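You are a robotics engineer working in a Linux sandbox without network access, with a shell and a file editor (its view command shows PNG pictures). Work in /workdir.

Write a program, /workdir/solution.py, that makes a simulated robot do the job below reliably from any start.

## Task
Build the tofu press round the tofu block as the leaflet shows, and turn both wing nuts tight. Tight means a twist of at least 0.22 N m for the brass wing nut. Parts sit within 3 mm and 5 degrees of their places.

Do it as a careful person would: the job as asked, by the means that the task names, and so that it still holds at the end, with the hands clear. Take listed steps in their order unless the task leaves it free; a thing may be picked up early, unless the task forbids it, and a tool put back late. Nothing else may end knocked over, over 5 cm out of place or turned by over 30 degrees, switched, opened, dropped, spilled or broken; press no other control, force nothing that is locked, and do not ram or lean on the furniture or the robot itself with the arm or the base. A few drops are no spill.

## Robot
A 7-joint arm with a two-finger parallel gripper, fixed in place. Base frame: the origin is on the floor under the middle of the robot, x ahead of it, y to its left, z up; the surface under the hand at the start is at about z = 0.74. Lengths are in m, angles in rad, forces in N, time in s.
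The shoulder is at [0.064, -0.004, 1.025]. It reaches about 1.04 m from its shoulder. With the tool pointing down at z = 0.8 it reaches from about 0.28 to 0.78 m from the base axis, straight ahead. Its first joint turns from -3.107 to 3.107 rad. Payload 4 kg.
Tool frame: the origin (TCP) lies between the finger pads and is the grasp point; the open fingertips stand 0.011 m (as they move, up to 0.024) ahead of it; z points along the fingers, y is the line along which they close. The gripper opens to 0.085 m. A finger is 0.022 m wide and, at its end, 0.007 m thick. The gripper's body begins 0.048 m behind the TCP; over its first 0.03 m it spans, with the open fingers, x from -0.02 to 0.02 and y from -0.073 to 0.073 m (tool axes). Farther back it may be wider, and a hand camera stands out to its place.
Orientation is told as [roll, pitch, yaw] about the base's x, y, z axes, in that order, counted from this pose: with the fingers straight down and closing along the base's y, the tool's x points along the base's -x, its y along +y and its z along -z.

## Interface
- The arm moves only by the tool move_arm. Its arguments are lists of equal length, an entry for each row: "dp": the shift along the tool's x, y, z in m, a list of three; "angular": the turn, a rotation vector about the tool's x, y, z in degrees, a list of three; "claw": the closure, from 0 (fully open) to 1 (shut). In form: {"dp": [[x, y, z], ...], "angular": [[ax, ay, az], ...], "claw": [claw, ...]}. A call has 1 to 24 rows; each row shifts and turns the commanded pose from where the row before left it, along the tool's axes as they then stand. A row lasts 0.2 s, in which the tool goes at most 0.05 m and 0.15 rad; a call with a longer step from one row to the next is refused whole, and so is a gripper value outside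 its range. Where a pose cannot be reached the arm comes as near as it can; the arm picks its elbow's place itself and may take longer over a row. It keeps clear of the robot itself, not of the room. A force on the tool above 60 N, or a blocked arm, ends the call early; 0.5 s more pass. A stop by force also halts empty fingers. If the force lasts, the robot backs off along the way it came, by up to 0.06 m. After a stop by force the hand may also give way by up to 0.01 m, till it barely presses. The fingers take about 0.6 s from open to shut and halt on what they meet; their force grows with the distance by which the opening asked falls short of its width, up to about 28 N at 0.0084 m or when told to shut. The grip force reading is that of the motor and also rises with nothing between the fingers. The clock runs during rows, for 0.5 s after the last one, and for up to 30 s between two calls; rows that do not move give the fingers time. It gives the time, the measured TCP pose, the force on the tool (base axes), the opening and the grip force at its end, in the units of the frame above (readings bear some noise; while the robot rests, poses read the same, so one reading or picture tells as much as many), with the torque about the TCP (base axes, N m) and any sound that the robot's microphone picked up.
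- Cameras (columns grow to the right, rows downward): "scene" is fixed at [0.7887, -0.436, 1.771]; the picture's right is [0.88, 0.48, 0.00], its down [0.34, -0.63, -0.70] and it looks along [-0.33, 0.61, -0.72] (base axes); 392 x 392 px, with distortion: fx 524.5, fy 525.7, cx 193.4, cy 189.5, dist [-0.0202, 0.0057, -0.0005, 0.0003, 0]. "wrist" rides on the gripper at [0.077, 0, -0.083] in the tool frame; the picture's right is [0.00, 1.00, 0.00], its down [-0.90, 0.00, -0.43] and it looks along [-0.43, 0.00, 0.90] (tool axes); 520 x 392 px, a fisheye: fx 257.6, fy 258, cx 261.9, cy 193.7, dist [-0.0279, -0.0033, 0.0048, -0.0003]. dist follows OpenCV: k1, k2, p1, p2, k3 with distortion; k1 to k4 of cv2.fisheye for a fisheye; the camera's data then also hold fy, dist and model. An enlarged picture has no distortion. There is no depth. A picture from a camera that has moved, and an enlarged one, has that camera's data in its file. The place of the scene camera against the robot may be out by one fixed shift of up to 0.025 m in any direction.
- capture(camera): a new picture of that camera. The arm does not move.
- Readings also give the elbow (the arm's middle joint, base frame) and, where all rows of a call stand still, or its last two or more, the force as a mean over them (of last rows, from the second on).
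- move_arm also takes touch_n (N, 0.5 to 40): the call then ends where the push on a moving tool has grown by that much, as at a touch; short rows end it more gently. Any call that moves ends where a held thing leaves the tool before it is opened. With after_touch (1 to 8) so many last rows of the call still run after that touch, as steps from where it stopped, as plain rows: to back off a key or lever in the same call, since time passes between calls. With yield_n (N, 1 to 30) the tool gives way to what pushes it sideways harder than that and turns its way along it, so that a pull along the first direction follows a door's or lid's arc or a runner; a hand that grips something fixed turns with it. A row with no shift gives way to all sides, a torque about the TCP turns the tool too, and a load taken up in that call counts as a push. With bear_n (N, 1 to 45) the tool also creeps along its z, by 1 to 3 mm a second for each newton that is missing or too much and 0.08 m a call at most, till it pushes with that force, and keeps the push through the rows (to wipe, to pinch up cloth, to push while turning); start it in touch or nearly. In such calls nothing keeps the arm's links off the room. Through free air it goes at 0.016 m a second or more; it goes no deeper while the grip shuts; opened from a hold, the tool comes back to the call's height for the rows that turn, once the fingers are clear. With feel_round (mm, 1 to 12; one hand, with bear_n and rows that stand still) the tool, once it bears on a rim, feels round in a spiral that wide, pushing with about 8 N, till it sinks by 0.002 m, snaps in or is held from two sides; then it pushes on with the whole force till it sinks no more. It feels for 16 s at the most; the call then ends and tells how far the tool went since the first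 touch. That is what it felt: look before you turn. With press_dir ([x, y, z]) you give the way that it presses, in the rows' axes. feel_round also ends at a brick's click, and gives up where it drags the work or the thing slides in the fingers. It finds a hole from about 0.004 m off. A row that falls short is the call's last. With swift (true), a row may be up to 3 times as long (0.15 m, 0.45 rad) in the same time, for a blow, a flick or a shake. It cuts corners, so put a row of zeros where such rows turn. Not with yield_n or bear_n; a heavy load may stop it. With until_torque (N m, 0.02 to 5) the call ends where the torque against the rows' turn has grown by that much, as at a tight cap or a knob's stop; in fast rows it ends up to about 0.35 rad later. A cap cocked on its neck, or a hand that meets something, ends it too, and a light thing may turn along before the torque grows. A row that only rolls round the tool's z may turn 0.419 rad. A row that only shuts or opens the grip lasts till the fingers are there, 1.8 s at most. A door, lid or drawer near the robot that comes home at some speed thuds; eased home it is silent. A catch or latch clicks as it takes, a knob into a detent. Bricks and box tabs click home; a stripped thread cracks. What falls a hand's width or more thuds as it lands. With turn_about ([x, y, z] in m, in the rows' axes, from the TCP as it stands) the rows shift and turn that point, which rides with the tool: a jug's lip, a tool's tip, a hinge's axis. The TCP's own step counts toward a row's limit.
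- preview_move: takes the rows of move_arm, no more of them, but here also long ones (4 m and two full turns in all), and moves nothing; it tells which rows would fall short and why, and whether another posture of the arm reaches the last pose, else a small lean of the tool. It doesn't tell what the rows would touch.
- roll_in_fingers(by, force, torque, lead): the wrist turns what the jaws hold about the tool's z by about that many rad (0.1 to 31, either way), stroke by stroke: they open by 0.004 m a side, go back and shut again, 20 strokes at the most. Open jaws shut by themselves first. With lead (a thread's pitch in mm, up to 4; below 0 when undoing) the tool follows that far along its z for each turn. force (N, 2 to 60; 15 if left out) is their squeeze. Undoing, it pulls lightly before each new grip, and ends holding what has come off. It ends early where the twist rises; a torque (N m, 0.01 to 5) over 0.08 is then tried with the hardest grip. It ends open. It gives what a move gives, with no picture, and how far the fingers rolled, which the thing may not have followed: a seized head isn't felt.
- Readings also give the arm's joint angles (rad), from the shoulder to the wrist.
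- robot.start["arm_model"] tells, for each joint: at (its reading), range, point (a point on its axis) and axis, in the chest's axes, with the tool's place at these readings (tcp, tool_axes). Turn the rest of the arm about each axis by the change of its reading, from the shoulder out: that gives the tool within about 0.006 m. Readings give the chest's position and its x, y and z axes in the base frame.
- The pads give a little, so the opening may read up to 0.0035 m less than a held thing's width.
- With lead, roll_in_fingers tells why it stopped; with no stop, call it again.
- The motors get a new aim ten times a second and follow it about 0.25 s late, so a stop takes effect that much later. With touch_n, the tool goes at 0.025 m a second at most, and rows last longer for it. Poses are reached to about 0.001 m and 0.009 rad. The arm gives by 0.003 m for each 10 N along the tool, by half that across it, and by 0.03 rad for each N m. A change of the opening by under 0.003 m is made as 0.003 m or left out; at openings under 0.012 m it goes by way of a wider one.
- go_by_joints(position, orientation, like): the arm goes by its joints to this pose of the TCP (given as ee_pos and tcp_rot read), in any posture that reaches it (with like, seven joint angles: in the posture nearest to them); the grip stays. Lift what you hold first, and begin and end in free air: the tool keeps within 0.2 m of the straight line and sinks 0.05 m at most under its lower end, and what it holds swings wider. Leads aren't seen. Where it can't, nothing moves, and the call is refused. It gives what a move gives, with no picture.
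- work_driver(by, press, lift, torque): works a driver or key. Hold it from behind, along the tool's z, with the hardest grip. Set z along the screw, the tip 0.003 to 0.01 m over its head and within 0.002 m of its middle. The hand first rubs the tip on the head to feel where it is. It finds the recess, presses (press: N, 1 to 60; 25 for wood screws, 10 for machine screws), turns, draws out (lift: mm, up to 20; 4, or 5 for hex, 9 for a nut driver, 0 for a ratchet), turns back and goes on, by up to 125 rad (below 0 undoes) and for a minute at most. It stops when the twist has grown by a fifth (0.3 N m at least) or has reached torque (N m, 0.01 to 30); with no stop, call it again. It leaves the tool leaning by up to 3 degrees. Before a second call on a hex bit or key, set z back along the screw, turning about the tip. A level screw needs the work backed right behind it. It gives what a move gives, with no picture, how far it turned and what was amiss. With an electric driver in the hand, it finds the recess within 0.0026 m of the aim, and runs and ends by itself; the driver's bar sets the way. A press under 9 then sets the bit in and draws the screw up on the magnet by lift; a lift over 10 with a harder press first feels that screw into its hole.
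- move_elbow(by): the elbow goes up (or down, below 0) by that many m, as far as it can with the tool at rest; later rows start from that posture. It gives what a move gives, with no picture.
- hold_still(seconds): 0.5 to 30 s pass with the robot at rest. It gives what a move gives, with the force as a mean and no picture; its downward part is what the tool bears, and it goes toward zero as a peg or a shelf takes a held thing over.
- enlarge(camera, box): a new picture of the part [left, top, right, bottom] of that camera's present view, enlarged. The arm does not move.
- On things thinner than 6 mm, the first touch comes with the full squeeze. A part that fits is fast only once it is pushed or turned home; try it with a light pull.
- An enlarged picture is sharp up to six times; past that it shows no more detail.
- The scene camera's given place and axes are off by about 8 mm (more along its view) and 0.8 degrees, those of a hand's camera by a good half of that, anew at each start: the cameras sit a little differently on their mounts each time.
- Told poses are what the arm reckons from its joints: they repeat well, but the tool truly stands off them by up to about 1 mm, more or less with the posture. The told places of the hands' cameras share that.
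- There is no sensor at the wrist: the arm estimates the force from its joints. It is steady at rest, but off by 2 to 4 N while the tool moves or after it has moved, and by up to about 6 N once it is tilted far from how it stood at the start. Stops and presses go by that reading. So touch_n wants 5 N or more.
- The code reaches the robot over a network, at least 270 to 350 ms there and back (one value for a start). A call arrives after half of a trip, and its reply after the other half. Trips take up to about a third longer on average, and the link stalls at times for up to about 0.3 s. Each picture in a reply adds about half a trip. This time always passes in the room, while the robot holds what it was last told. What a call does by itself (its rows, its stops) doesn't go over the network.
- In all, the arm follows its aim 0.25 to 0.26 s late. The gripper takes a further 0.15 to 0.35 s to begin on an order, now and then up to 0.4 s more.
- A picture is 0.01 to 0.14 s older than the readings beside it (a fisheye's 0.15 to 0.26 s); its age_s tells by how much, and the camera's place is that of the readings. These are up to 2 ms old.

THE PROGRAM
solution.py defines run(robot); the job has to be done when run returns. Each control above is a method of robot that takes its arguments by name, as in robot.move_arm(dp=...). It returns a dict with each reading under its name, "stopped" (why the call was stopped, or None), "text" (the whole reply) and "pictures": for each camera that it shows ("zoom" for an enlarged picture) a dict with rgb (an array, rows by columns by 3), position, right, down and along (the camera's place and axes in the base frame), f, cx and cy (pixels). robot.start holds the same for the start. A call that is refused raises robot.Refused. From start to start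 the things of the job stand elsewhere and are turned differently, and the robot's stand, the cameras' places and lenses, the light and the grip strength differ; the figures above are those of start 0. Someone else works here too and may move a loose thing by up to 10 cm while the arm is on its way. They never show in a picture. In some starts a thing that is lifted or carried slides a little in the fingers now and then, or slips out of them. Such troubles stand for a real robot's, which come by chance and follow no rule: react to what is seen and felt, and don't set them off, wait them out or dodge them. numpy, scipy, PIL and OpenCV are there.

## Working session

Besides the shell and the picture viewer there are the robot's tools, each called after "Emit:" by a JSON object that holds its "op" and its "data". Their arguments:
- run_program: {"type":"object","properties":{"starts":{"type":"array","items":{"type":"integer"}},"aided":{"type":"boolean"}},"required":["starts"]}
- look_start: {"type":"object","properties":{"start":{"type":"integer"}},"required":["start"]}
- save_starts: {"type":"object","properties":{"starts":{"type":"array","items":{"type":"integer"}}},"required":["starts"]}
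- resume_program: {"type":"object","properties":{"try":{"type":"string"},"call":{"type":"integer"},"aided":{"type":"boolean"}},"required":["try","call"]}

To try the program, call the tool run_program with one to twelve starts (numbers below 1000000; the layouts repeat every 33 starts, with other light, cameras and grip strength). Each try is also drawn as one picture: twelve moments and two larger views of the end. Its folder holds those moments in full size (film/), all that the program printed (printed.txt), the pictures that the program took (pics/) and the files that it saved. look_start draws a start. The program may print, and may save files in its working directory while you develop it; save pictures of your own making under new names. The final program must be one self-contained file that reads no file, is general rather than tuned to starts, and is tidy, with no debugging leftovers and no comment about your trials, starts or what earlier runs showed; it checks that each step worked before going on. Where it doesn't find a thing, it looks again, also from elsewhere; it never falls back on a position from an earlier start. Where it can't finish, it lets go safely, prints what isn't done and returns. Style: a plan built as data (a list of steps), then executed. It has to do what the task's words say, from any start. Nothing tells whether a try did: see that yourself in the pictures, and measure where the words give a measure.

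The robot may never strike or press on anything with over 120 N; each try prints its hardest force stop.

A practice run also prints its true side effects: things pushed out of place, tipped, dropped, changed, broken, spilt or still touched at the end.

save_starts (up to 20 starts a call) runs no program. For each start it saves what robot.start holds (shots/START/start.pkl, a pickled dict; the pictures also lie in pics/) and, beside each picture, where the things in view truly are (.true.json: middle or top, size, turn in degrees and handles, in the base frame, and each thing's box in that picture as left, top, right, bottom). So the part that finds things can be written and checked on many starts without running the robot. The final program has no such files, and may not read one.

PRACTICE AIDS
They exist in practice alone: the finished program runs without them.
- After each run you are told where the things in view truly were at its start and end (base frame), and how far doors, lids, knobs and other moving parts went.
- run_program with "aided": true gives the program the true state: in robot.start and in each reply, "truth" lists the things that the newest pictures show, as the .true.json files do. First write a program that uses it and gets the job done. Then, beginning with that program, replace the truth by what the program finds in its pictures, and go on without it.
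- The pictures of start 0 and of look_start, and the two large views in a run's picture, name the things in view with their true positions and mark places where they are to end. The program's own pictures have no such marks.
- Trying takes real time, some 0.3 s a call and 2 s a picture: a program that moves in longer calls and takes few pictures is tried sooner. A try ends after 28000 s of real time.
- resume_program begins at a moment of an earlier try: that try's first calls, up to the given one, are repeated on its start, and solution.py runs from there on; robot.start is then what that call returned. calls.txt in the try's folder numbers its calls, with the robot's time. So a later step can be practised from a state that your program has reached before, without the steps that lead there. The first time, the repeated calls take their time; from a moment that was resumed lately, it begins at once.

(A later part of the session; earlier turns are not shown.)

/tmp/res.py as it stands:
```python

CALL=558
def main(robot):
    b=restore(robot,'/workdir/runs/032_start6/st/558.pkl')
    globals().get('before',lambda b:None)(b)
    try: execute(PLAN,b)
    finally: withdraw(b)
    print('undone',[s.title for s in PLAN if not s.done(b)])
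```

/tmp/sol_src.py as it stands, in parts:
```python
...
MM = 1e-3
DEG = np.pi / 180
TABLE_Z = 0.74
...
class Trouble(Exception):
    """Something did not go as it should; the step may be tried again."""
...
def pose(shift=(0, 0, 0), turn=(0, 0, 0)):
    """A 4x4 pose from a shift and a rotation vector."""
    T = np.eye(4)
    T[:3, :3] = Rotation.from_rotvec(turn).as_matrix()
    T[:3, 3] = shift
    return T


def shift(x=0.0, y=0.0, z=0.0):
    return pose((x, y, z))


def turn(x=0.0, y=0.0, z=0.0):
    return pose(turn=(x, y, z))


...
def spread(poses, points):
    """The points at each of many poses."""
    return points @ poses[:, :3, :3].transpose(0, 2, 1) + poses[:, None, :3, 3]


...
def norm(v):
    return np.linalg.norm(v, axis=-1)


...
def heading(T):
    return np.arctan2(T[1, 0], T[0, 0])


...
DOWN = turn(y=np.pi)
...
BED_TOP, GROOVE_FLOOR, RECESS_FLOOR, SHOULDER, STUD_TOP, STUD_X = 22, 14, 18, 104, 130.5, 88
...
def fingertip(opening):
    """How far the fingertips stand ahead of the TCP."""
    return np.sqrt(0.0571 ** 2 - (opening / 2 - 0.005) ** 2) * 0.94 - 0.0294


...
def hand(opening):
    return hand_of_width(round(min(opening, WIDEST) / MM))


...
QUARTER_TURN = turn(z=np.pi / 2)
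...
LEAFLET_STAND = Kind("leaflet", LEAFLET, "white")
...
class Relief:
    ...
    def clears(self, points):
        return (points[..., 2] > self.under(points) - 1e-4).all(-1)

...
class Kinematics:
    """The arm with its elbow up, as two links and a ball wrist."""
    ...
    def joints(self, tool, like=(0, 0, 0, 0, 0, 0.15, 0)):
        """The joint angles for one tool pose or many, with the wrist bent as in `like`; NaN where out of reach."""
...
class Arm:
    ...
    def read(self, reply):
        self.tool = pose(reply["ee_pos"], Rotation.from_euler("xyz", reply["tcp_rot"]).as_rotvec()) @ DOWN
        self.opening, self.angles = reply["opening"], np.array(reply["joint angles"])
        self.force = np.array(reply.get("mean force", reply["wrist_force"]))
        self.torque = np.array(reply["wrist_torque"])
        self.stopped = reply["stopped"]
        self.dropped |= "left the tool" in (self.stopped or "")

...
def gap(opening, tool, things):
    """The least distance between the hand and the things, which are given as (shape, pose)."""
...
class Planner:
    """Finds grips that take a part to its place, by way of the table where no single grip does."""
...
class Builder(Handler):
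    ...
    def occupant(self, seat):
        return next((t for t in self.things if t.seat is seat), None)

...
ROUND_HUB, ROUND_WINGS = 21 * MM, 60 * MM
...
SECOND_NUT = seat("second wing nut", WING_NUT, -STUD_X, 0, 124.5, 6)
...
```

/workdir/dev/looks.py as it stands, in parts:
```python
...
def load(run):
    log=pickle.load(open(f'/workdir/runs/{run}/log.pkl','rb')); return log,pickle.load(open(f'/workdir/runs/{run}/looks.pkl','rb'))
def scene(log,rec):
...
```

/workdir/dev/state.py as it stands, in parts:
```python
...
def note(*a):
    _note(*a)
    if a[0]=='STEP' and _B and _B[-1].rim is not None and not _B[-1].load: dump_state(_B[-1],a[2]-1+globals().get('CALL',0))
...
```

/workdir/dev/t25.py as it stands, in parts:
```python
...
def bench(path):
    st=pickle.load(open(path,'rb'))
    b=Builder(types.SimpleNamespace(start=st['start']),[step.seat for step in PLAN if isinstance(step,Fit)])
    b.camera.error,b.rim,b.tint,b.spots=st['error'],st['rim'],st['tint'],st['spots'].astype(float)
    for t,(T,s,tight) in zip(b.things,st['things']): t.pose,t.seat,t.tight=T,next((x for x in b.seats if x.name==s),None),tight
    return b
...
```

```bash
cd /workdir && cat src/g_hands.py src/i_job.py; cat dev/t32.py dev/t25.py
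```

```text
# ---------------------------------------------------------------- taking, putting down and fitting

END_DIP, END_PLAY = 3.2 * MM, 2.5 * MM


class Handler(Lookout):
    """Takes parts and sets them down, looking before and after."""

    def __init__(self, robot):
        super().__init__(robot)
        self.barred = set()

    def measure(self, thing, otherwise=None):
        """Looks closely at a thing on the table or in the hand; tells how far it had moved."""
        before = thing.pose
        views = self.close_views(self.outline(thing), 14)
        share = track(views, thing, self.things, otherwise)
        moved = norm(apply(thing.pose, thing.shape.corners) - apply(before, thing.shape.corners)).max()
        note("  measure", snap(views, self.things, [thing]), thing.name, share, tw(inv(before) @ thing.pose))
        if share < FOUND:
            thing.pose = before
            raise Lost(thing)
        return moved

    def take(self, move):
        """Picks a part up; False if it was found so far from its place that the grip must be chosen anew."""
        part, grip, arm = move.part, move.grip, self.arm
        way = way_out(part.pose @ move.approach)
        arm.grip(grip.width + 2 * move.room)
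        self.travel(shift(*way * HOVER) @ part.pose @ move.approach)
        if self.measure(part) > 5 * MM:
            return False
        tool, part.seat = part.pose @ move.approach, None
        self.move(self.kin.within_reach(shift(*way * 0.04) @ tool))
        if self.lower(tool) > 2 * MM:
            self.barred.add((part, grip))
            raise Lost(part, "cannot be reached that way")
        arm.grip(grip.width - part.kind.squeeze)
        note("  grip", part.name, arm.opening * 1000, arm.stopped, arm.force)
        if abs(arm.opening - grip.width + min(part.kind.squeeze - MM, 0)) > 6 * MM:
            arm.grip(grip.width + 2 * move.room)
            self.barred.add((part, grip))
            raise Lost(part, "is not between the fingers")
        slid = twist(inv(arm.tool) @ tool) * [1, 0, 1, 0, 1, 0]
        part.pose, unmoved = (pose(slid[:3], slid[3:]) @ inv(T) for T in (grip.tool, move.approach))
        part.held, self.load, self.width, self.barred = True, part, grip.width, set()
        if part.kind is TOFU_BLOCK and grip.width > 45 * MM:
            part.shape = tofu_block(arm.opening / MM)
        self.rise(np.clip(np.ptp(self.outline(part)[:, 2]) + 0.015, 0.035, 0.08), way)
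        self.measure(part, None if np.allclose(part.pose, unmoved) else unmoved)
        return True

    def let_go(self, room=ROOM):
        part = self.load
        part.pose, part.shape, part.held, self.load = self.where(part), part.kind.shape, False, None
        self.arm.grip(max(self.width, self.arm.opening) + 2 * room)

    def put_down(self, move):
        """Sets the load on the table: square if the hand has room for that, else as it is, to right itself."""
        part, planner = self.load, Planner(self, self.load)
        tool = move.to @ inv(part.pose)
        if planner.efforts(shift(z=MM), tool[None], hand(self.width).corners[None])[0] == np.inf:
            tool = move.to @ move.grip.tool
        self.travel(lifted(tool, 0.03))
        for height in (0.008, 0.3 * MM):
            self.measure(part)
            lowest = min(apply(tool @ part.pose, part.shape.points)[:, 2].min(),
                         apply(tool, hand(self.width).corners)[:, 2].min() - MM)
            if self.lower(self.kin.within_reach(lifted(tool, TABLE_Z + height - lowest))) > 5 * MM:
                raise Trouble(f"there is no room to put the {part.name} down")
        self.let_go()
        part.pose = shift(*(part.middle - apply(move.to, part.shape.middle))[:2]) @ move.to
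        self.rise(HOVER)
        self.measure(part)

    def feel_round(self):
        """Bears lightly on the load and feels round for the place where it sinks in."""
        p0 = self.arm.tool
        self.arm.send([Arm.STILL] * 2, bear_n=6, feel_round=4, press_dir=(-self.arm.tool[2, :3]).tolist())
        self.arm.aim = self.arm.tool
        note("  feel", (self.arm.tool - p0)[:3, 3] * 1000, self.arm.force, self.robot.log[-1][2]["text"][-300:])
        self.check_load()

    def shove(self, part):
        """Moves a part that cannot be gripped a little way with the fingertips."""
        start, end = Planner(self, part).stroke(self.random)
        note(" shove", part.name, tw(part.pose), tw(start), tw(end))
        self.arm.grip(0)
        self.travel(lifted(start, HOVER))
        if self.measure(part) < 5 * MM:
            self.move(lifted(start, 0.03))
            short = self.lower(start, push=6)
            self.arm.follow([lifted(end, max(short - MM, 0))], step=4 * MM, touch_n=12)
            part.seat, self.barred = None, set()
            raise Lost(part, "had to be pushed free")

    def free_hand(self):
        """Sets down whatever may still be held; tells where the part has to be looked for."""
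        part = self.load
        if not self.fingers_empty():
            self.rise(HOVER)
            tool = Planner(self, part).parking(self.arm.tool)
            self.travel(lifted(tool, 0.04))
            self.lower(tool, push=6)
        self.let_go()
        spot, part.pose = part.middle, None
        return spot

    def recover(self, trouble):
        """Frees the hand, backs off and looks anew where things may have changed."""
        lost = trouble.thing if isinstance(trouble, Lost) else None
        spots = [lost.middle if lost and lost.pose is not None and not lost.held else self.arm.tool[:3, 3]]
        if self.load:
            spots.insert(0, self.free_hand())
        if self.lowest(self.arm.tool) < CLEAR_Z:
            self.rise(HOVER)
        if self.rim is not None:
            self.review(spots[0], suspect=lost)
            if norm(spots[-1][:2] - spots[0][:2]) > 0.1:
                self.review(spots[-1])
            self.find_missing()


class Builder(Handler):
    """Fits parts into the seats on the bed."""

    def __init__(self, robot, seats):
        super().__init__(robot)
        self.seats, self.order, self.inspected = seats, [seat.kind for seat in seats], False

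    def occupant(self, seat):
        return next((t for t in self.things if t.seat is seat), None)

    def loose(self, kind):
        """The parts of a kind that are not fitted; one that lies on the bed or has tumbled comes alone."""
        parts = [t for t in self.things if t.kind is kind and t.pose is not None and not t.seat]
        tumbled = [t for t in parts if t.pose[2, :3] @ kind.rests[0][2, :3] < 0.9 and t.kind is not WING_NUT]
        return [t for t in parts if self.on_bed(t)] or tumbled or parts

    def on_bed(self, part):
        points = apply(inv(self.bed.pose) @ part.pose, part.shape.points)
        return (abs(points[:, :2]) < BED.high[:2] - 5 * MM).all(1).any()

    def advance(self, parts, seat, direct=True):
        """Makes the next move of one of the parts; tells its place on the bed if it is now held ready for that."""
        targets = [self.bed.pose @ place for place in seat.places]
        moves = [Planner(self, part).first_move(targets, seat.entry + 5 * MM, direct) for part in parts]
        if not any(moves):
            return self.shove(self.random.choice(parts))
        move = min(filter(None, moves), key=lambda move: move.cost)
        note(" move", move.part.name, move.final, move.cost, move.room * 1000, tw(move.part.pose), tw(move.to), tw(move.grip.tool))
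        if self.take(move):
            return inv(self.bed.pose) @ move.to if move.final else self.put_down(move)

    def fetch(self, seat):
        """Clears the way to a seat and gets a part into the hand for it; tells which way round it goes in."""
        for _ in range(20):
            stage, parts = self.order.index(seat.kind), self.loose(seat.kind)
            on_top = [t for t in self.things if t.kind.grips and t.pose is not None and self.on_bed(t)
                      and (not t.seat or self.order.index(t.kind) > stage)]
            if not parts or any(t.tight for t in on_top):
                raise Trouble(f"there is no {seat.kind.name} to be had")
            if on_top and on_top != parts[:1]:
                part = max(on_top, key=lambda t: self.outline(t)[:, 2].max() + (not t.seat and t not in parts))
                self.advance([part], self.seats[self.order.index(part.kind)], direct=False)
            elif (place := self.advance(parts, seat)) is not None:
                return place
        raise Trouble(f"the {seat.kind.name} could not be got into a fitting grip")

    def look_at_bed(self, inertia=0.0):
        """Measures the bed with what is built on it, and the part in the hand."""
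        bed, before, held = self.bed, self.bed.pose, self.load.pose
        bed.pose = on_table(*before[:2, 3], heading(before))
        views = self.close_views(np.vstack([self.outline(t) for t in (bed, self.load)]), 0)
        found = fit(views, {bed: sigmas(2, 2, 0.4, 0.03, 0.03, 1)}, self.things, reaches=WIDE_REACH)[bed][0]
        if found < 0.4:
            note("  bed", snap(views, self.things, [bed]), found)
            bed.pose = before
            raise Lost(bed)
        self.carry_along(before)
        share = track(views, self.load, self.things, inertia=inertia)
        note("  bed", snap(views, self.things, [bed, self.load]), tw(inv(before) @ bed.pose), found, tw(inv(held) @ self.load.pose), share)
        if share < 0.75:
            self.load.pose = held
            self.measure(self.load)

    def tool_for(self, place, height):
        """The tool's pose with the load over a place on the bed, tipped a little if the arm needs that."""
        over = self.bed.pose @ lifted(place, height)
        tools = [self.kin.tipped(over @ inv(self.load.pose), over[:3, 3], angle)
                 for angle in np.linspace(0, 1.3 * MOST_TIP, 20)]
        return tools[np.argmax(self.kin.reaches(np.array(tools)))]

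    def line_up(self, place, height):
        """Holds the load that high over its place, looking and correcting till it is true."""
        for _ in range(4):
            aimed = self.tool_for(place, height)
            self.move(self.kin.within_reach(aimed), step=0.01)
            expected = aimed @ self.load.pose, self.bed.pose
            self.look_at_bed()
            off = misfit(self.load.shape, inv(self.bed.pose) @ aimed @ self.load.pose, inv(expected[1]) @ expected[0])
            if norm(off[:3]) + norm(off[3:]) * norm(self.load.shape.size) / 2 < 1.6 * MM:
                break
        self.move(self.tool_for(place, height), step=0.003)

    def release_height(self, seat, place):
        """How far over its place the load must be let go for the fingers to keep off what is built."""
        built = [(t.shape, t.pose) for t in self.things if t.seat or t is self.bed]
        least = seat.entry - 0.5 * MM if seat.snug else 0.7 * MM
        for height in np.arange(least, np.clip(seat.entry / 3, least + 2.5 * MM, 0.02), 0.5 * MM):
            if gap(self.width + 6 * MM, self.tool_for(place, height), built) > 1.2 * MM:
                return height
        raise Trouble(f"the {self.load.name} sits badly in the fingers")

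    def insert(self, seat, place):
        """Lowers the load into its place; where it catches, lifts it, looks and tries again.

        In a snug seat the front end dips in short of the recess's end, and then slides up to that.
        """
        part, top = self.load, seat.entry + 5 * MM + END_DIP * seat.snug
        front = np.sign(part.pose[0, 0]) * seat.snug
        dipped = place @ shift(-front * END_PLAY) @ turn(y=front * END_DIP / part.shape.high[0])
        self.travel(self.tool_for(dipped, seat.entry + 0.04))
        self.measure(part)
        self.look_at_bed()
        for attempt, aside in enumerate(np.array([(0, 0), (0, 0), (0, 1), (0, -1), (1, 0), (-1, 0)]) * MM):
            aim = dipped @ shift(*aside)
            self.line_up(aim, top)
            height = self.release_height(seat, aim)
            note("  at entry", misfit(part.shape, self.where(part), self.bed.pose @ aim) * [1e3, 1e3, 1e3, 57.3, 57.3, 57.3], height * 1000)
            heights = np.linspace(top, height, int((top - height) / (3.9 * MM)) + 2)[1:]
            short = self.lower(*[self.tool_for(aim, h) for h in heights])
            if short > 2 * MM and part.kind is WING_NUT:
                self.feel_round()
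            self.look_at_bed(inertia=0.12)
            off = misfit(part.shape, self.where(part), self.bed.pose @ aim)
            leeway = np.clip(seat.entry / 3, 2.2 * MM, 4 * MM) + 0.4 * MM * attempt * (short < MM)
            note("  down", short * 1000, off * [1e3, 1e3, 1e3, 57.3, 57.3, 57.3], self.arm.force)
            if off[2] - front * off[4] * part.shape.high[0] < height + leeway and norm(off[3:]) < 4 * DEG:
                if seat.snug:
                    slide = (self.bed.pose @ place)[:3, 0] * front * (END_PLAY + 1.5 * MM)
                    self.arm.follow([shift(*slide) @ self.arm.aim], step=MM, touch_n=7)
                return
            self.rise(top - off[2])
        raise Trouble(f"the {part.name} does not go into its place")

    def install(self, seat):
        """Brings a part into the seat, unless one has fallen into it, and checks that it sits there."""
        part = next((t for t in self.loose(seat.kind) if self.sits_in(t, seat)), None)
        if not part:
            place, part = self.fetch(seat), self.load
            self.insert(seat, place)
            self.let_go(3 * MM)
            part.pose = self.bed.pose @ place
            self.rise(0.05)
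        part.seat, part.tight, self.inspected = seat, False, False
        self.review(self.bed.middle, (0.27, 0.27, 0.27))
        if not part.seat:
            print(f"The {part.name} does not sit right yet.")


# ---------------------------------------------------------------- the plan

class Survey:
    title = "finding all parts"

    def done(self, builder):
        return builder.rim is not None and not any(t.kind.grips for t in builder.missing())

    def do(self, builder):
        if builder.rim is None:
            builder.survey()
        builder.find_missing()
        for thing in builder.missing():
            if thing.kind.grips:
                raise Trouble(f"the {thing.name} cannot be found")


@dataclass(frozen=True)
class Fit:
    seat: Seat

    @property
    def title(self):
        return f"fitting the {self.seat.name}"

    def done(self, builder):
        return builder.occupant(self.seat) is not None

    def do(self, builder):
        builder.install(self.seat)


@dataclass(frozen=True)
class Tighten:
    seat: Seat

    @property
    def title(self):
        return f"tightening the {self.seat.name}"

    def done(self, builder):
        return getattr(builder.occupant(self.seat), "tight", False)

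    def do(self, builder):
        NutTurner(builder, builder.occupant(self.seat)).tighten()


class Inspect:
    title = "checking the finished press"

    def done(self, builder):
        return builder.inspected

    def do(self, builder):
        builder.review(builder.bed.middle)
        builder.inspected = True


def seat(name, kind, x, y, z, entry, turned=SAME, snug=False):
    return Seat(name, kind, shift(x * MM, y * MM, z * MM) @ turned, entry * MM, snug)


FIRST_NUT = seat("first wing nut", WING_NUT, STUD_X, 0, 124.5, 6)
SECOND_NUT = seat("second wing nut", WING_NUT, -STUD_X, 0, 124.5, 6)
PLAN = [
    Survey(),
    Fit(seat("drain board", DRAIN_BOARD, 0, 0, RECESS_FLOOR, 4, snug=True)),
    Fit(seat("tofu", TOFU_BLOCK, 0, 0, 32, 3)),
    Fit(seat("first long board", LONG_BOARD, 0, 36, GROOVE_FLOOR, 8, snug=True)),
    Fit(seat("second long board", LONG_BOARD, 0, -36, GROOVE_FLOOR, 8, snug=True)),
    Fit(seat("first short board", SHORT_BOARD, 54, 0, BED_TOP, 61, QUARTER_TURN)),
    Fit(seat("second short board", SHORT_BOARD, -54, 0, BED_TOP, 61, QUARTER_TURN)),
    Fit(seat("lid", PRESS_LID, 0, 0, 73, 9)),
    Fit(seat("cross bar", CROSS_BAR, 0, 0, SHOULDER, 27)),
    Fit(FIRST_NUT),
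    Tighten(FIRST_NUT),
    Fit(SECOND_NUT),
    Tighten(SECOND_NUT),
    Inspect(),
]
ATTEMPTS = 16


def execute(plan, builder):
    """Does the first step that is not done, again and again, recovering from troubles on the way."""
    attempts, trouble = collections.Counter(), None
    while pending := [step for step in plan if not step.done(builder)]:
        attempts[pending[0]] += 1
        if attempts[pending[0]] > ATTEMPTS:
            return
        try:
            if trouble:
                builder.recover(trouble)
                trouble = None
            else:
                note("STEP", pending[0].title, len(builder.robot.log))
                pending[0].do(builder)
        except (Trouble, builder.robot.Refused) as error:
            note("TROUBLE", str(error), len(builder.robot.log))
            print(f"While {pending[0].title}: {error}.")
            trouble = error


def withdraw(builder):
    """Leaves the hand empty and clear of everything."""
    for _ in range(3):
        try:
            if builder.load:
                builder.free_hand()
            builder.move(builder.aloft(lifted(builder.arm.tool, 0.05)), step=0.015)
            return
        except (Trouble, builder.robot.Refused) as error:
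            print(f"While withdrawing: {error}.")


def run(robot):
    builder = Builder(robot, [step.seat for step in PLAN if isinstance(step, Fit)])
    try:
        execute(PLAN, builder)
    finally:
        withdraw(builder)
    undone = [step.title for step in PLAN if not step.done(builder)]
    print("Not done: " + "; ".join(undone) + "." if undone else "The press is built and both wing nuts are tight.")
from t25 import *
f=sorted(glob.glob('/workdir/runs/036_start5/st/*.pkl'),key=lambda f:int(f.split('/')[-1][:-4]))[-1]
b=bench(f); nut=b.occupant(SECOND_NUT); print(f,tw(nut.pose),[(t.name,tw(t.pose)) for t in b.things if t.kind is LEAFLET_STAND and t.pose is not None])
planner=Planner(b,nut); out=nut.pose[:2,3]-b.kin.shoulder[:2]; print(norm(out))
sweep=np.array([turn(z=a) for a in np.arange(0,181,15)*DEG])
for lean in (0,3,6,10,14,18):
    row=[]
    for start in np.arange(24)*15*DEG:
        st=turn(z=np.arctan2(out[1],out[0]))@turn(y=-lean*DEG)@DOWN@turn(z=start)@shift(z=5*MM-fingertip(ROUND_HUB))
        tools=shift(*nut.pose[:3,3]+[0,0,.013])@st@sweep
        row.append('%s%s%s'%('R' if b.kin.reaches(tools).all() else '-','E' if planner.effort(tools).max()<np.inf else '-','C' if all(planner.relief.clears(apply(T,hand(ROUND_WINGS).points)) for T in tools) else '-'))
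    print(lean,' '.join(row))
log=pickle.load(open('/workdir/runs/036_start14/log.pkl','rb'))
idx=[i for i,(n,k,r) in enumerate(log) if n=='hold_still']
for i in range(idx[0]-9,idx[19]+1):
    n,k,r=log[i]; t=[t for t in r['truth'] if 'nut' in t['name'] and t['centre'][2]>.8]; bed=[t for t in r['truth'] if 'bed' in t['name']]
    print(i,n,r['clock'],'yaw',round(r['tcp_rot'][2]*57.3,1),'tq',r['wrist_torque'][2],'op',r['opening'],[(x['yaw'],x['centre'][2]) for x in t],bed[0]['yaw'] if bed else '',(r['stopped'] or '')[:40])
print(t)
"""offline: plan from a saved state"""
import sys; sys.path.insert(0,'/workdir/dev')
from data import *
import time
def bench(path):
    st=pickle.load(open(path,'rb'))
    b=Builder(types.SimpleNamespace(start=st['start']),[step.seat for step in PLAN if isinstance(step,Fit)])
    b.camera.error,b.rim,b.tint,b.spots=st['error'],st['rim'],st['tint'],st['spots'].astype(float)
    for t,(T,s,tight) in zip(b.things,st['things']): t.pose,t.seat,t.tight=T,next((x for x in b.seats if x.name==s),None),tight
    return b
def lean(T): return round(float(np.degrees(np.arctan2(T[2,0],-T[2,2])))),round(float(np.degrees(np.arcsin(T[2,1]))))
if __name__=='__main__':
  for n in (558,594,697,826,978,1008):
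    b=bench(f'/workdir/runs/032_start6/st/{n}.pkl')
    for part in b.loose(WING_NUT):
        t0=time.time(); m=Planner(b,part).first_move([b.bed.pose@p for p in FIRST_NUT.places],.012)
        print(n,part.pose[:3,3]*1e3,'up',part.pose[2,:3],m and (round(m.cost,1),m.final,m.room,lean(part.pose@m.approach),lean(m.to@m.grip.tool),m.to[:3,3]*1e3,m.to[2,:3]),round(time.time()-t0,1))
        if m:
            b.arm.tool=lifted(part.pose@m.approach,.035); b.arm.opening=.046; T=part.pose; part.pose=inv(m.approach); part.held=True; b.load=part
            g=lifted(m.to@m.grip.tool,.03); h=b.carrying_height(g); w=np.array(b.route(g,h)); q=b.kin.joints(w)
            print('     h',round((h-TABLE_Z)*1e3),len(w),'min inside',inside(b.rim,w[:,:3,3]).min().round(3),'nan',np.isnan(q[:,0]).sum(),'max dq',np.nanmax(abs(np.diff(q,axis=0)),0))
            part.pose=T; part.held=False; b.load=None
```

```bash
cd /workdir && grep -n "class Relief" -A48 src/c_find.py; cd dev && python3 t32.py 2>&1 | head -9; python3 - <<'E'
import pickle
st=pickle.load(open('/workdir/runs/036_start5/st/998.pkl','rb'))
print(st['start']['arm_model']['range'])
E
```

```text
41:class Relief:
42-    """A map of the heights of the things on the table, each grown by a margin."""
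43-    CELL, HALF = 2.5 * MM, 1.25
44-
45-    def __init__(self, things, margin=4 * MM):
46-        self.spots = square((0, 0), self.HALF, round(2 * self.HALF / self.CELL) + 1)[..., :2]
47-        self.heights = np.full(self.spots.shape[:2], TABLE_Z)
48-        for thing in things:
49-            if thing.pose is not None and not thing.held:
50-                corners = apply(thing.pose, thing.shape.corners)
51-                low, high = self.cells(np.array([corners.min(0) - 3 * margin, corners.max(0) + 3 * margin]))
52-                area = np.s_[low[0]:high[0] + 1, low[1]:high[1] + 1]
53-                tops = [prism.tops(thing.pose, self.spots[area], margin) for prism in thing.shape.prisms]
54-                self.heights[area] = np.max(tops + [self.heights[area]], axis=0)
55-
56-    def cells(self, points):
57-        return np.clip(np.rint((points[..., :2] + self.HALF) / self.CELL).astype(int), 0, len(self.heights) - 1)
58-
59-    def under(self, points):
60-        cells = self.cells(points)
61-        return self.heights[cells[..., 0], cells[..., 1]]
62-
63-    def clears(self, points):
64-        return (points[..., 2] > self.under(points) - 1e-4).all(-1)
65-
66-    def free_spots(self, middle, rim, near, count=8):
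67-        """Roomy places well inside the rim and within easy reach of the arm, each with a toll."""
68-        spots = self.spots[::4, ::4]
69-        room = ndimage.distance_transform_edt(self.heights[::4, ::4] <= TABLE_Z) * 4 * self.CELL
70-        usable = (abs(norm(spots - middle) - 0.48) < 0.14) & (inside(rim, spots) > 0) & (room > 0.035)
71-        room = np.clip(np.minimum(room, inside(rim, spots) + 0.05), 0.01, 0.13)
72-        tolls = np.where(usable, 0.25 / room + 4 * norm(spots - near[:2]), np.inf)
73-        while count and tolls.min() < np.inf:
74-            best = np.unravel_index(np.argmin(tolls), tolls.shape)
75-            yield spots[best], tolls[best]
76-            tolls[norm(spots - spots[best]) < 0.08] = np.inf
77-            count -= 1
78-
79-
80-def inside(rim, points):
81-    """How far points lie inside a convex rim, seen from above."""
82-    return -(points[..., :2] @ rim[:, :2].T + rim[:, 2]).max(-1)
83-
84-
85-class Overhead:
86-    """A view thrown onto the table top, with the materials and the edges in it marked."""
87-    SIZE = 440
88-
89-    def __init__(self, view, table, load=None):
/workdir/runs/036_start5/st/998.pkl [481.57 619.35 865.45   0.17   1.57 147.28] [('leaflet', array([543.45, 795.77, 739.88,  -0.25,  -0.14, 133.51]))]
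0.7491285508083905
0 --- --- --- --- --- --- --- --- --- --- --- --- --- --- --- --- --- --- --- --- --- --- --- ---
3 --- --- --- --- --- --- --- --- --- --- --- --- --- --- --- --- --- --- --- --- --- --- --- ---
6 --- --- --- --- --- --- --- --- --- --- --- --- --- --- --- --- --- --C --C --C --C --C --- ---
10 --- RE- RE- RE- RE- RE- RE- RE- RE- RE- RE- RE- --- --- --- --- --- --C --C --C --C --C --- ---
14 --- RE- RE- RE- RE- RE- RE- RE- RE- RE- RE- RE- --- --- --- --- --C --C --C --C --C --C --- ---
18 --- RE- RE- RE- RE- RE- RE- RE- RE- RE- RE- RE- --- --- --- --- --C --C --C --C --C --C --C ---
602 move_arm 1282.3 yaw -57.0 tq 0.16 op 0.0597 [(142.0, 0.87)] 9.0 
[[-3.05433, 3.05433], [-2.19911, 2.19911], [-3.05433, 3.05433], [0.03491, 2.53073], [-3.05433, 3.05433], [-2.04204, 2.04204], [-3.05433, 3.05433]]
```

```bash
cd /workdir && ls runs/036_start5 runs/036_start5/film; ls runs | tail -15; ls shots | head -50
```

```text
runs/036_start5:
calls.txt
film
film.png
log.pkl
looks.pkl
note.txt
ov
pics
printed.txt
solution.py
st

runs/036_start5/film:
00_0s.png
01_54s.png
02_112s.png
03_211s.png
04_325s.png
05_525s.png
06_815s.png
07_1008s.png
08_1246s.png
09_1534s.png
10_1887s.png
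11_2235s.png
029_start35
030_start3
031_start4
032_start6
033_start6
034_start6
035_start10
035_start8
035_start9
036_start11
036_start12
036_start13
036_start14
036_start15
036_start5
0
1
10
11
12
13
14
15
16
17
18
19
2
20
21
22
23
24
25
26
27
28
29
3
30
31
32
4
5
6
7
8
9
```

View /workdir/runs/036_start5/film/11_2235s.png

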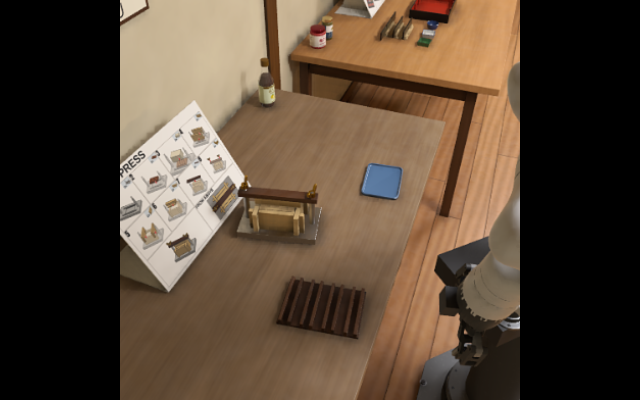

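```bash
cd /workdir/dev && cat > t33.py <<'E'
from t25 import *
b=bench('/workdir/runs/036_start5/st/998.pkl'); nut=b.occupant(SECOND_NUT)
leaf=[t for t in b.things if t.kind is LEAFLET_STAND][0]
planner=Planner(b,nut); out=nut.pose[:2,3]-b.kin.shoulder[:2]
for lean in (0,6,10,14,18,25):
    row=[];row2=[]
    for a in np.arange(24)*15*DEG:
        st=turn(z=np.arctan2(out[1],out[0]))@turn(y=-lean*DEG)@DOWN@turn(z=a)@shift(z=5*MM-fingertip(ROUND_HUB))
        T=shift(*nut.pose[:3,3]+[0,0,.013])@st
        row.append('%4.0f'%(gap(ROUND_WINGS,T,[(leaf.shape,leaf.pose)])*1e3)); row2.append('%4.0f'%(b.kin.joints(T)[6]/DEG))
    print(lean,' '.join(row)); print(' q',' '.join(row2))
import json
for n in range(33):
    f=glob.glob(f'/workdir/shots/{n}/**/*scene.true.json',recursive=True)
    t=json.load(open(f[0])); t=t if isinstance(t,list) else t.get('things',t)
    bed=[x for x in t if 'bed' in x['name']]; lf=[x for x in t if 'leaf' in x['name']]
    if n==0: print(bed,lf)
    st=pickle.load(open(f'/workdir/shots/{n}/start.pkl','rb')); sh=Kinematics(st).shoulder
    c=np.array(bed[0]['centre']); y=bed[0]['yaw']*DEG
    print(n,[round(norm(c[:2]+s*.088*np.array([np.cos(y),np.sin(y)])-sh[:2]),3) for s in (-1,1)],[round(norm(c[:2]+s*.088*np.array([np.cos(y),np.sin(y)])-lf[0]['centre'][:2]),3) for s in (-1,1)] if lf else None, sh.round(3))
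E
python3 t33.py
```

```text
0   -1    2   -1    1    6    2   -0    1   -0   -5  -12  -12  -12  -12  -12  -12  -11    2   -0    1   -0    4    5   -0
 q  nan  nan  nan  nan  nan  nan  nan  nan  nan  nan  nan  nan  nan  nan  nan  nan  nan  nan  nan  nan  nan  nan  nan  nan
6    9   12    9   11   14   10    8   10    8    5   -6  -15  -18  -19  -18  -12   -6    9    8   10    8   12   13   10
 q  nan  nan  nan  nan  nan  nan  nan  nan  nan  nan  nan  nan  nan  nan  nan  nan  nan  nan  nan  nan  nan  nan  nan  nan
10   16   19   16   17   20   14   12   14   12   11   -5   -8  -14  -15  -11   -6    1   10   12   14   12   16   20   16
 q  nan  165  150  135  120  105   90   75   60   45   30   15    0  -15  -30  -45  -60  -75  -90 -105 -120 -135 -150 -165
14   23   26   22   23   24   18   17   18   17   15    3   -4   -7   -8   -7   -5    8   14   17   18   17   20   25   23
 q  nan  165  150  135  120  105   90   75   60   45   30   15    0  -15  -30  -45  -60  -75  -90 -105 -120 -135 -150 -165
18   30   34   27   28   29   23   21   23   21   21   11    0   -1   -2   -2    3   13   23   21   23   21   24   29   26
 q  nan  165  150  135  120  105   90   75   60   45   30   15   -0  -15  -30  -45  -60  -75  -90 -105 -120 -135 -150 -165
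25   39   45   37   36   37   32   30   31   30   30   18   10    9    9    9   13   25   32   30   31   30   32   37   35
 q  nan  165  150  135  120  105   90   75   60   45   30   15    0  -15  -30  -45  -60  -75  -90 -105 -120 -135 -150 -165
[{'name': 'steel press bed', 'centre': [0.298, 0.41, 0.805], 'size': [0.21, 0.124, 0.131], 'yaw': 103.0, 'tilt': 0, 'foot_top_z': [0.74, 0.871], 'box': [140, 137, 206, 226]}] []
0 [np.float64(0.414), np.float64(0.541)] None [0.06 0.   1.02]
1 [np.float64(0.538), np.float64(0.62)] None [0.06 0.   1.02]
2 [np.float64(0.396), np.float64(0.365)] [np.float64(0.341), np.float64(0.433)] [0.06 0.   1.02]
3 [np.float64(0.377), np.float64(0.524)] [np.float64(0.409), np.float64(0.241)] [ 0.06 -0.    1.02]
4 [np.float64(0.484), np.float64(0.393)] None [0.06 0.   1.02]
5 [np.float64(0.574), np.float64(0.75)] None [0.06 0.   1.02]
6 [np.float64(0.438), np.float64(0.422)] None [0.06 0.   1.02]
7 [np.float64(0.584), np.float64(0.504)] None [0.06 0.   1.02]
8 [np.float64(0.429), np.float64(0.597)] None [0.06 0.   1.02]
9 [np.float64(0.478), np.float64(0.319)] None [0.06 0.   1.02]
10 [np.float64(0.436), np.float64(0.4)] None [0.06 0.   1.02]
11 [np.float64(0.612), np.float64(0.442)] None [0.06 0.   1.02]
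12 [np.float64(0.447), np.float64(0.578)] None [0.06 0.   1.02]
13 [np.float64(0.511), np.float64(0.593)] None [ 0.06 -0.    1.02]
14 [np.float64(0.271), np.float64(0.443)] None [0.06 0.   1.02]
15 [np.float64(0.466), np.float64(0.371)] None [0.06 0.   1.02]
16 [np.float64(0.42), np.float64(0.557)] None [0.06 0.   1.02]
17 [np.float64(0.397), np.float64(0.572)] None [ 0.06 -0.    1.02]
18 [np.float64(0.407), np.float64(0.42)] None [ 0.06 -0.    1.02]
19 [np.float64(0.584), np.float64(0.424)] None [ 0.06 -0.    1.02]
20 [np.float64(0.407), np.float64(0.532)] None [0.06 0.   1.02]
21 [np.float64(0.591), np.float64(0.553)] None [0.06 0.   1.02]
22 [np.float64(0.497), np.float64(0.536)] None [ 0.06 -0.    1.02]
23 [np.float64(0.467), np.float64(0.422)] None [0.06 0.   1.02]
24 [np.float64(0.465), np.float64(0.633)] None [ 0.06 -0.    1.02]
25 [np.float64(0.514), np.float64(0.574)] None [0.06 0.   1.02]
26 [np.float64(0.566), np.float64(0.532)] None [0.06 0.   1.02]
27 [np.float64(0.558), np.float64(0.402)] None [ 0.06 -0.    1.02]
28 [np.float64(0.504), np.float64(0.665)] None [0.06 0.   1.02]
29 [np.float64(0.468), np.float64(0.59)] None [0.06 0.   1.02]
30 [np.float64(0.498), np.float64(0.586)] None [ 0.06 -0.    1.02]
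31 [np.float64(0.692), np.float64(0.527)] None [0.06 0.   1.02]
32 [np.float64(0.48), np.float64(0.41)] None [ 0.06 -0.    1.02]
```

```bash
cd /workdir && cp -r src src_bak_036 && cat > src/h_nuts.py <<'E'


# ---------------------------------------------------------------- turning the wing nuts

PITCH = 1.25 * MM
BAR_TOP = (SHOULDER + 14) * MM
ROUND_HUB, ROUND_WINGS = 21 * MM, 60 * MM
WING_LAG = 30 * DEG
TWIST_ENOUGH, TWIST_FELT, TWIST_WANTED = 0.33, 0.4, 0.55


@dataclass(frozen=True)
class Stance:
    """How the hand goes round a nut: about an axis leaning towards the robot, itself tipped away from its camera."""
    bearing: float
    lean: float
    tip: float
    start: float

    def tools(self, rolls):
        """The tool's poses over the middle of the nut's underside."""
        pivot = shift(z=(13 + 10 * np.sin(self.lean + self.tip)) * MM) @ turn(z=self.bearing) @ turn(y=-self.lean) @ DOWN
        hold = turn(y=-self.tip) @ shift(z=5 * MM - fingertip(ROUND_HUB))
        return np.array([pivot @ turn(z=self.start + roll) @ hold for roll in np.ravel(rolls)])


class NutTurner:
    """Turns a wing nut by half turns. The fingers lie loosely round its hub and push its wings."""
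    ROLLS = np.arange(-40, 230.1, 0.5) * DEG

    def __init__(self, bench, nut):
        self.bench, self.arm, self.nut = bench, bench.arm, nut
        planner, options = Planner(bench, nut), []
        seated = shift(*nut.pose[:2, 3], TABLE_Z + BAR_TOP)
        x, y = nut.pose[:2, 3] - bench.kin.shoulder[:2]
        for lean, tip, start in itertools.product(range(0, 17, 4), range(0, 19, 6), range(0, 360, 15)):
            stance = Stance(np.arctan2(y, x), lean * DEG, tip * DEG, start * DEG)
            tools = seated @ stance.tools(np.arange(-30, 211, 15) * DEG)
            effort = planner.effort(tools).max() + (lean + tip) / 10
            if effort < np.inf and all(planner.bare_relief.clears(spread(tools, hand(opening).points)).all()
                                       for opening in (ROUND_HUB, ROUND_WINGS)):
                options.append((effort + planner.crowding(tools, ROUND_WINGS).max(), stance))
        if not options:
            raise Trouble("there is no room to turn the wing nut")
        self.stance = min(options, key=lambda option: option[0])[1]
        note("  stance", self.stance.lean / DEG, self.stance.tip / DEG, self.stance.start / DEG, min(o[0] for o in options))
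        self.round = self.stance.tools(self.ROLLS)
        self.bearings = np.unwrap([heading(tool @ QUARTER_TURN) + np.pi / 2 for tool in self.round])

    def tool(self, roll):
        return shift(*self.nut.pose[:3, 3]) @ self.stance.tools(roll)[0]

    def present_roll(self):
        return self.ROLLS[np.argmax((self.round[:, :3, :3] * self.arm.tool[:3, :3]).sum((1, 2)))]

    def way_to(self, roll):
        now = self.present_roll()
        return [self.tool(r) for r in np.linspace(now, roll, int(abs(roll - now) / (7.5 * DEG)) + 2)[1:]]

    def alignment(self):
        """The roll in the hand's half turn at which the fingers can shut on either side of the wings."""
        ahead = (self.bearings[0] - 25 * DEG - heading(self.nut.pose) + WING_LAG / 2) % np.pi
        return np.interp(ahead + 25 * DEG - 15 * DEG, self.bearings[0] - self.bearings, self.ROLLS)
E
python3 - <<'E'
import re
s=open('/workdir/src/g_hands.py').read()
print(len(s))
E
grep -n "def track" -A40 src/b_vision.py; sed -n 1,60p dev/harness.py; cat dev/res.sh dev/state.py
```

```text
13797
231:def track(views, thing, things, otherwise=None, inertia=0.0):
232-    """Follows a thing that may have slid on the table or between the pads; tells how well it fits.
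233-
234-    `otherwise` is another pose that it may have; `inertia` is a bonus for its having stayed put.
235-    """
236-    first, normal, second = thing.pose[:3, :3] if thing.held else thing.pose[[0, 2, 1], :3]
237-    before, sigma, zero = thing.pose, in_plane(normal, 4, 0.3, 5, 0.3), np.zeros(3)
238-    results = []
239-    for play, bonus in ((np.minimum(sigma, sigmas(*[0.12] * 6)), inertia), (sigma, 0)):
240-        thing.pose = before
241-        results.append((fit(views, {thing: play}, things)[thing][0] + bonus, thing.pose))
242-    for distance, angle in ((6 * MM, 7 * DEG), (13 * MM, 14 * DEG), (22 * MM, 14 * DEG)):
243-        thing.pose = before
244-        sweep(views, thing, things, [np.r_[first * distance, zero], np.r_[second * distance, zero],
245-                                     np.r_[zero, normal * angle]])
246-        results.append((fit(views, {thing: sigma}, things)[thing][0] - 4 * distance, thing.pose))
247-    thing.pose = before if otherwise is None else otherwise
248-    share = fit(views, {thing: sigmas(2, 2, 2, 5, 5, 5)}, things, reaches=WIDE_REACH)[thing][0]
249-    results.append((share - 0.12 * (otherwise is None), thing.pose))
250-    share, thing.pose = max(results, key=lambda result: result[0])
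251-    return share

import pickle as _pk, time as _time, traceback as _tb
_run=run
def _clean(r):
    return {k:v for k,v in r.items() if k!='truth'}
class _Spy:
    def __init__(s,r): s._r=r; s.start=_clean(r.start); s.Refused=r.Refused; s.log=[('start',{},r.start)]; s.truth=r.start.get('truth')
    def __getattr__(s,n):
        f=getattr(s._r,n)
        def g(**k):
            try: r=f(**k)
            except s.Refused as e: s.log.append((n,k,str(e))); note('REFUSED',n,str(e)[:200]); raise
            s.log.append((n,k,r))
            if r.get('truth'): s.truth=r['truth']
            return _clean(r)
        return g
_F=open('note.txt','w')
def note(*a):
    print(*[np.round(x,2).tolist() if isinstance(x,(np.ndarray,float,np.floating)) else x for x in a],file=_F,flush=True)
def tw(T): return twist(T)*[1e3,1e3,1e3,1/DEG,1/DEG,1/DEG]
def run(robot):
    spy=_Spy(robot)
    try: globals().get('main',_run)(spy)
    except Exception: note(_tb.format_exc()); print(_tb.format_exc()[-600:])
    finally: _pk.dump(spy.log,open('log.pkl','wb'))
#!/bin/bash
# usage: res.sh runfolder call [extra.py] : builds a solution that goes on from that saved state
cd /workdir; cat > /tmp/res.py <<EE

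CALL=$2
def main(robot):
    b=restore(robot,'/workdir/runs/$1/st/$2.pkl')
    globals().get('before',lambda b:None)(b)
    try: execute(PLAN,b)
    finally: withdraw(b)
    print('undone',[s.title for s in PLAN if not s.done(b)])
EE
dev/build.sh /tmp/res.py $3

_B=[]; _init=Builder.__init__
def _binit(s,*a): _init(s,*a); _B.append(s)
Builder.__init__=_binit
_note=note
def dump_state(b,n):
    _os.makedirs('st',exist_ok=True)
    __import__("pickle").dump(dict(things=[(t.pose,t.seat and t.seat.name,t.tight) for t in b.things],error=b.camera.error,rim=b.rim,tint=b.tint,spots=b.spots.astype('f4'),claw=b.arm.claw,start=b._start if hasattr(b,'_start') else b.robot.start),open(f'st/{n}.pkl','wb'))
def note(*a):
    _note(*a)
    if a[0]=='STEP' and _B and _B[-1].rim is not None and not _B[-1].load: dump_state(_B[-1],a[2]-1+globals().get('CALL',0))
def restore(robot,path):
    st=_pk.load(open(path,'rb')); now=robot.start; robot.start=st['start']
    b=Builder(robot,[step.seat for step in PLAN if isinstance(step,Fit)]); b._start=robot.start; robot.start=now
    b.camera.error,b.rim,b.tint,b.spots,b.arm.claw,b.surveys=st['error'],st['rim'],st['tint'],st['spots'].astype(float),st['claw'],1
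    for t,(T,s,tight) in zip(b.things,st['things']): t.pose,t.seat,t.tight=T,next((x for x in b.seats if x.name==s),None),tight
    b.arm.rest(); b.arm.aim=b.arm.tool
    return b

_LOOKS=[]
def _hook(cls,name):
    f=getattr(cls,name)
    def g(s,*a,**k):
        rec=dict(name=name,first=len(s.robot.log),error=s.camera.error,tint=s.tint,before=[(t.pose,t.held,t.seat and t.seat.name,t.shape.size[1]) for t in s.things],
                 thing=s.things.index(a[0]) if a and isinstance(a[0],Thing) else None,otherwise=a[1] if name=='measure' and len(a)>1 else None,spot=a[0] if name=='review' else None,opening=s.arm.opening)
        try: return f(s,*a,**k)
        finally:
            rec.update(last=len(s.robot.log),after=[t.pose for t in s.things]); _LOOKS.append(rec)
            __import__('pickle').dump(_LOOKS,open('looks.pkl','wb'))
    setattr(cls,name,g)
_hook(Handler,'measure'); _hook(Builder,'look_at_bed'); _hook(Lookout,'review')
```

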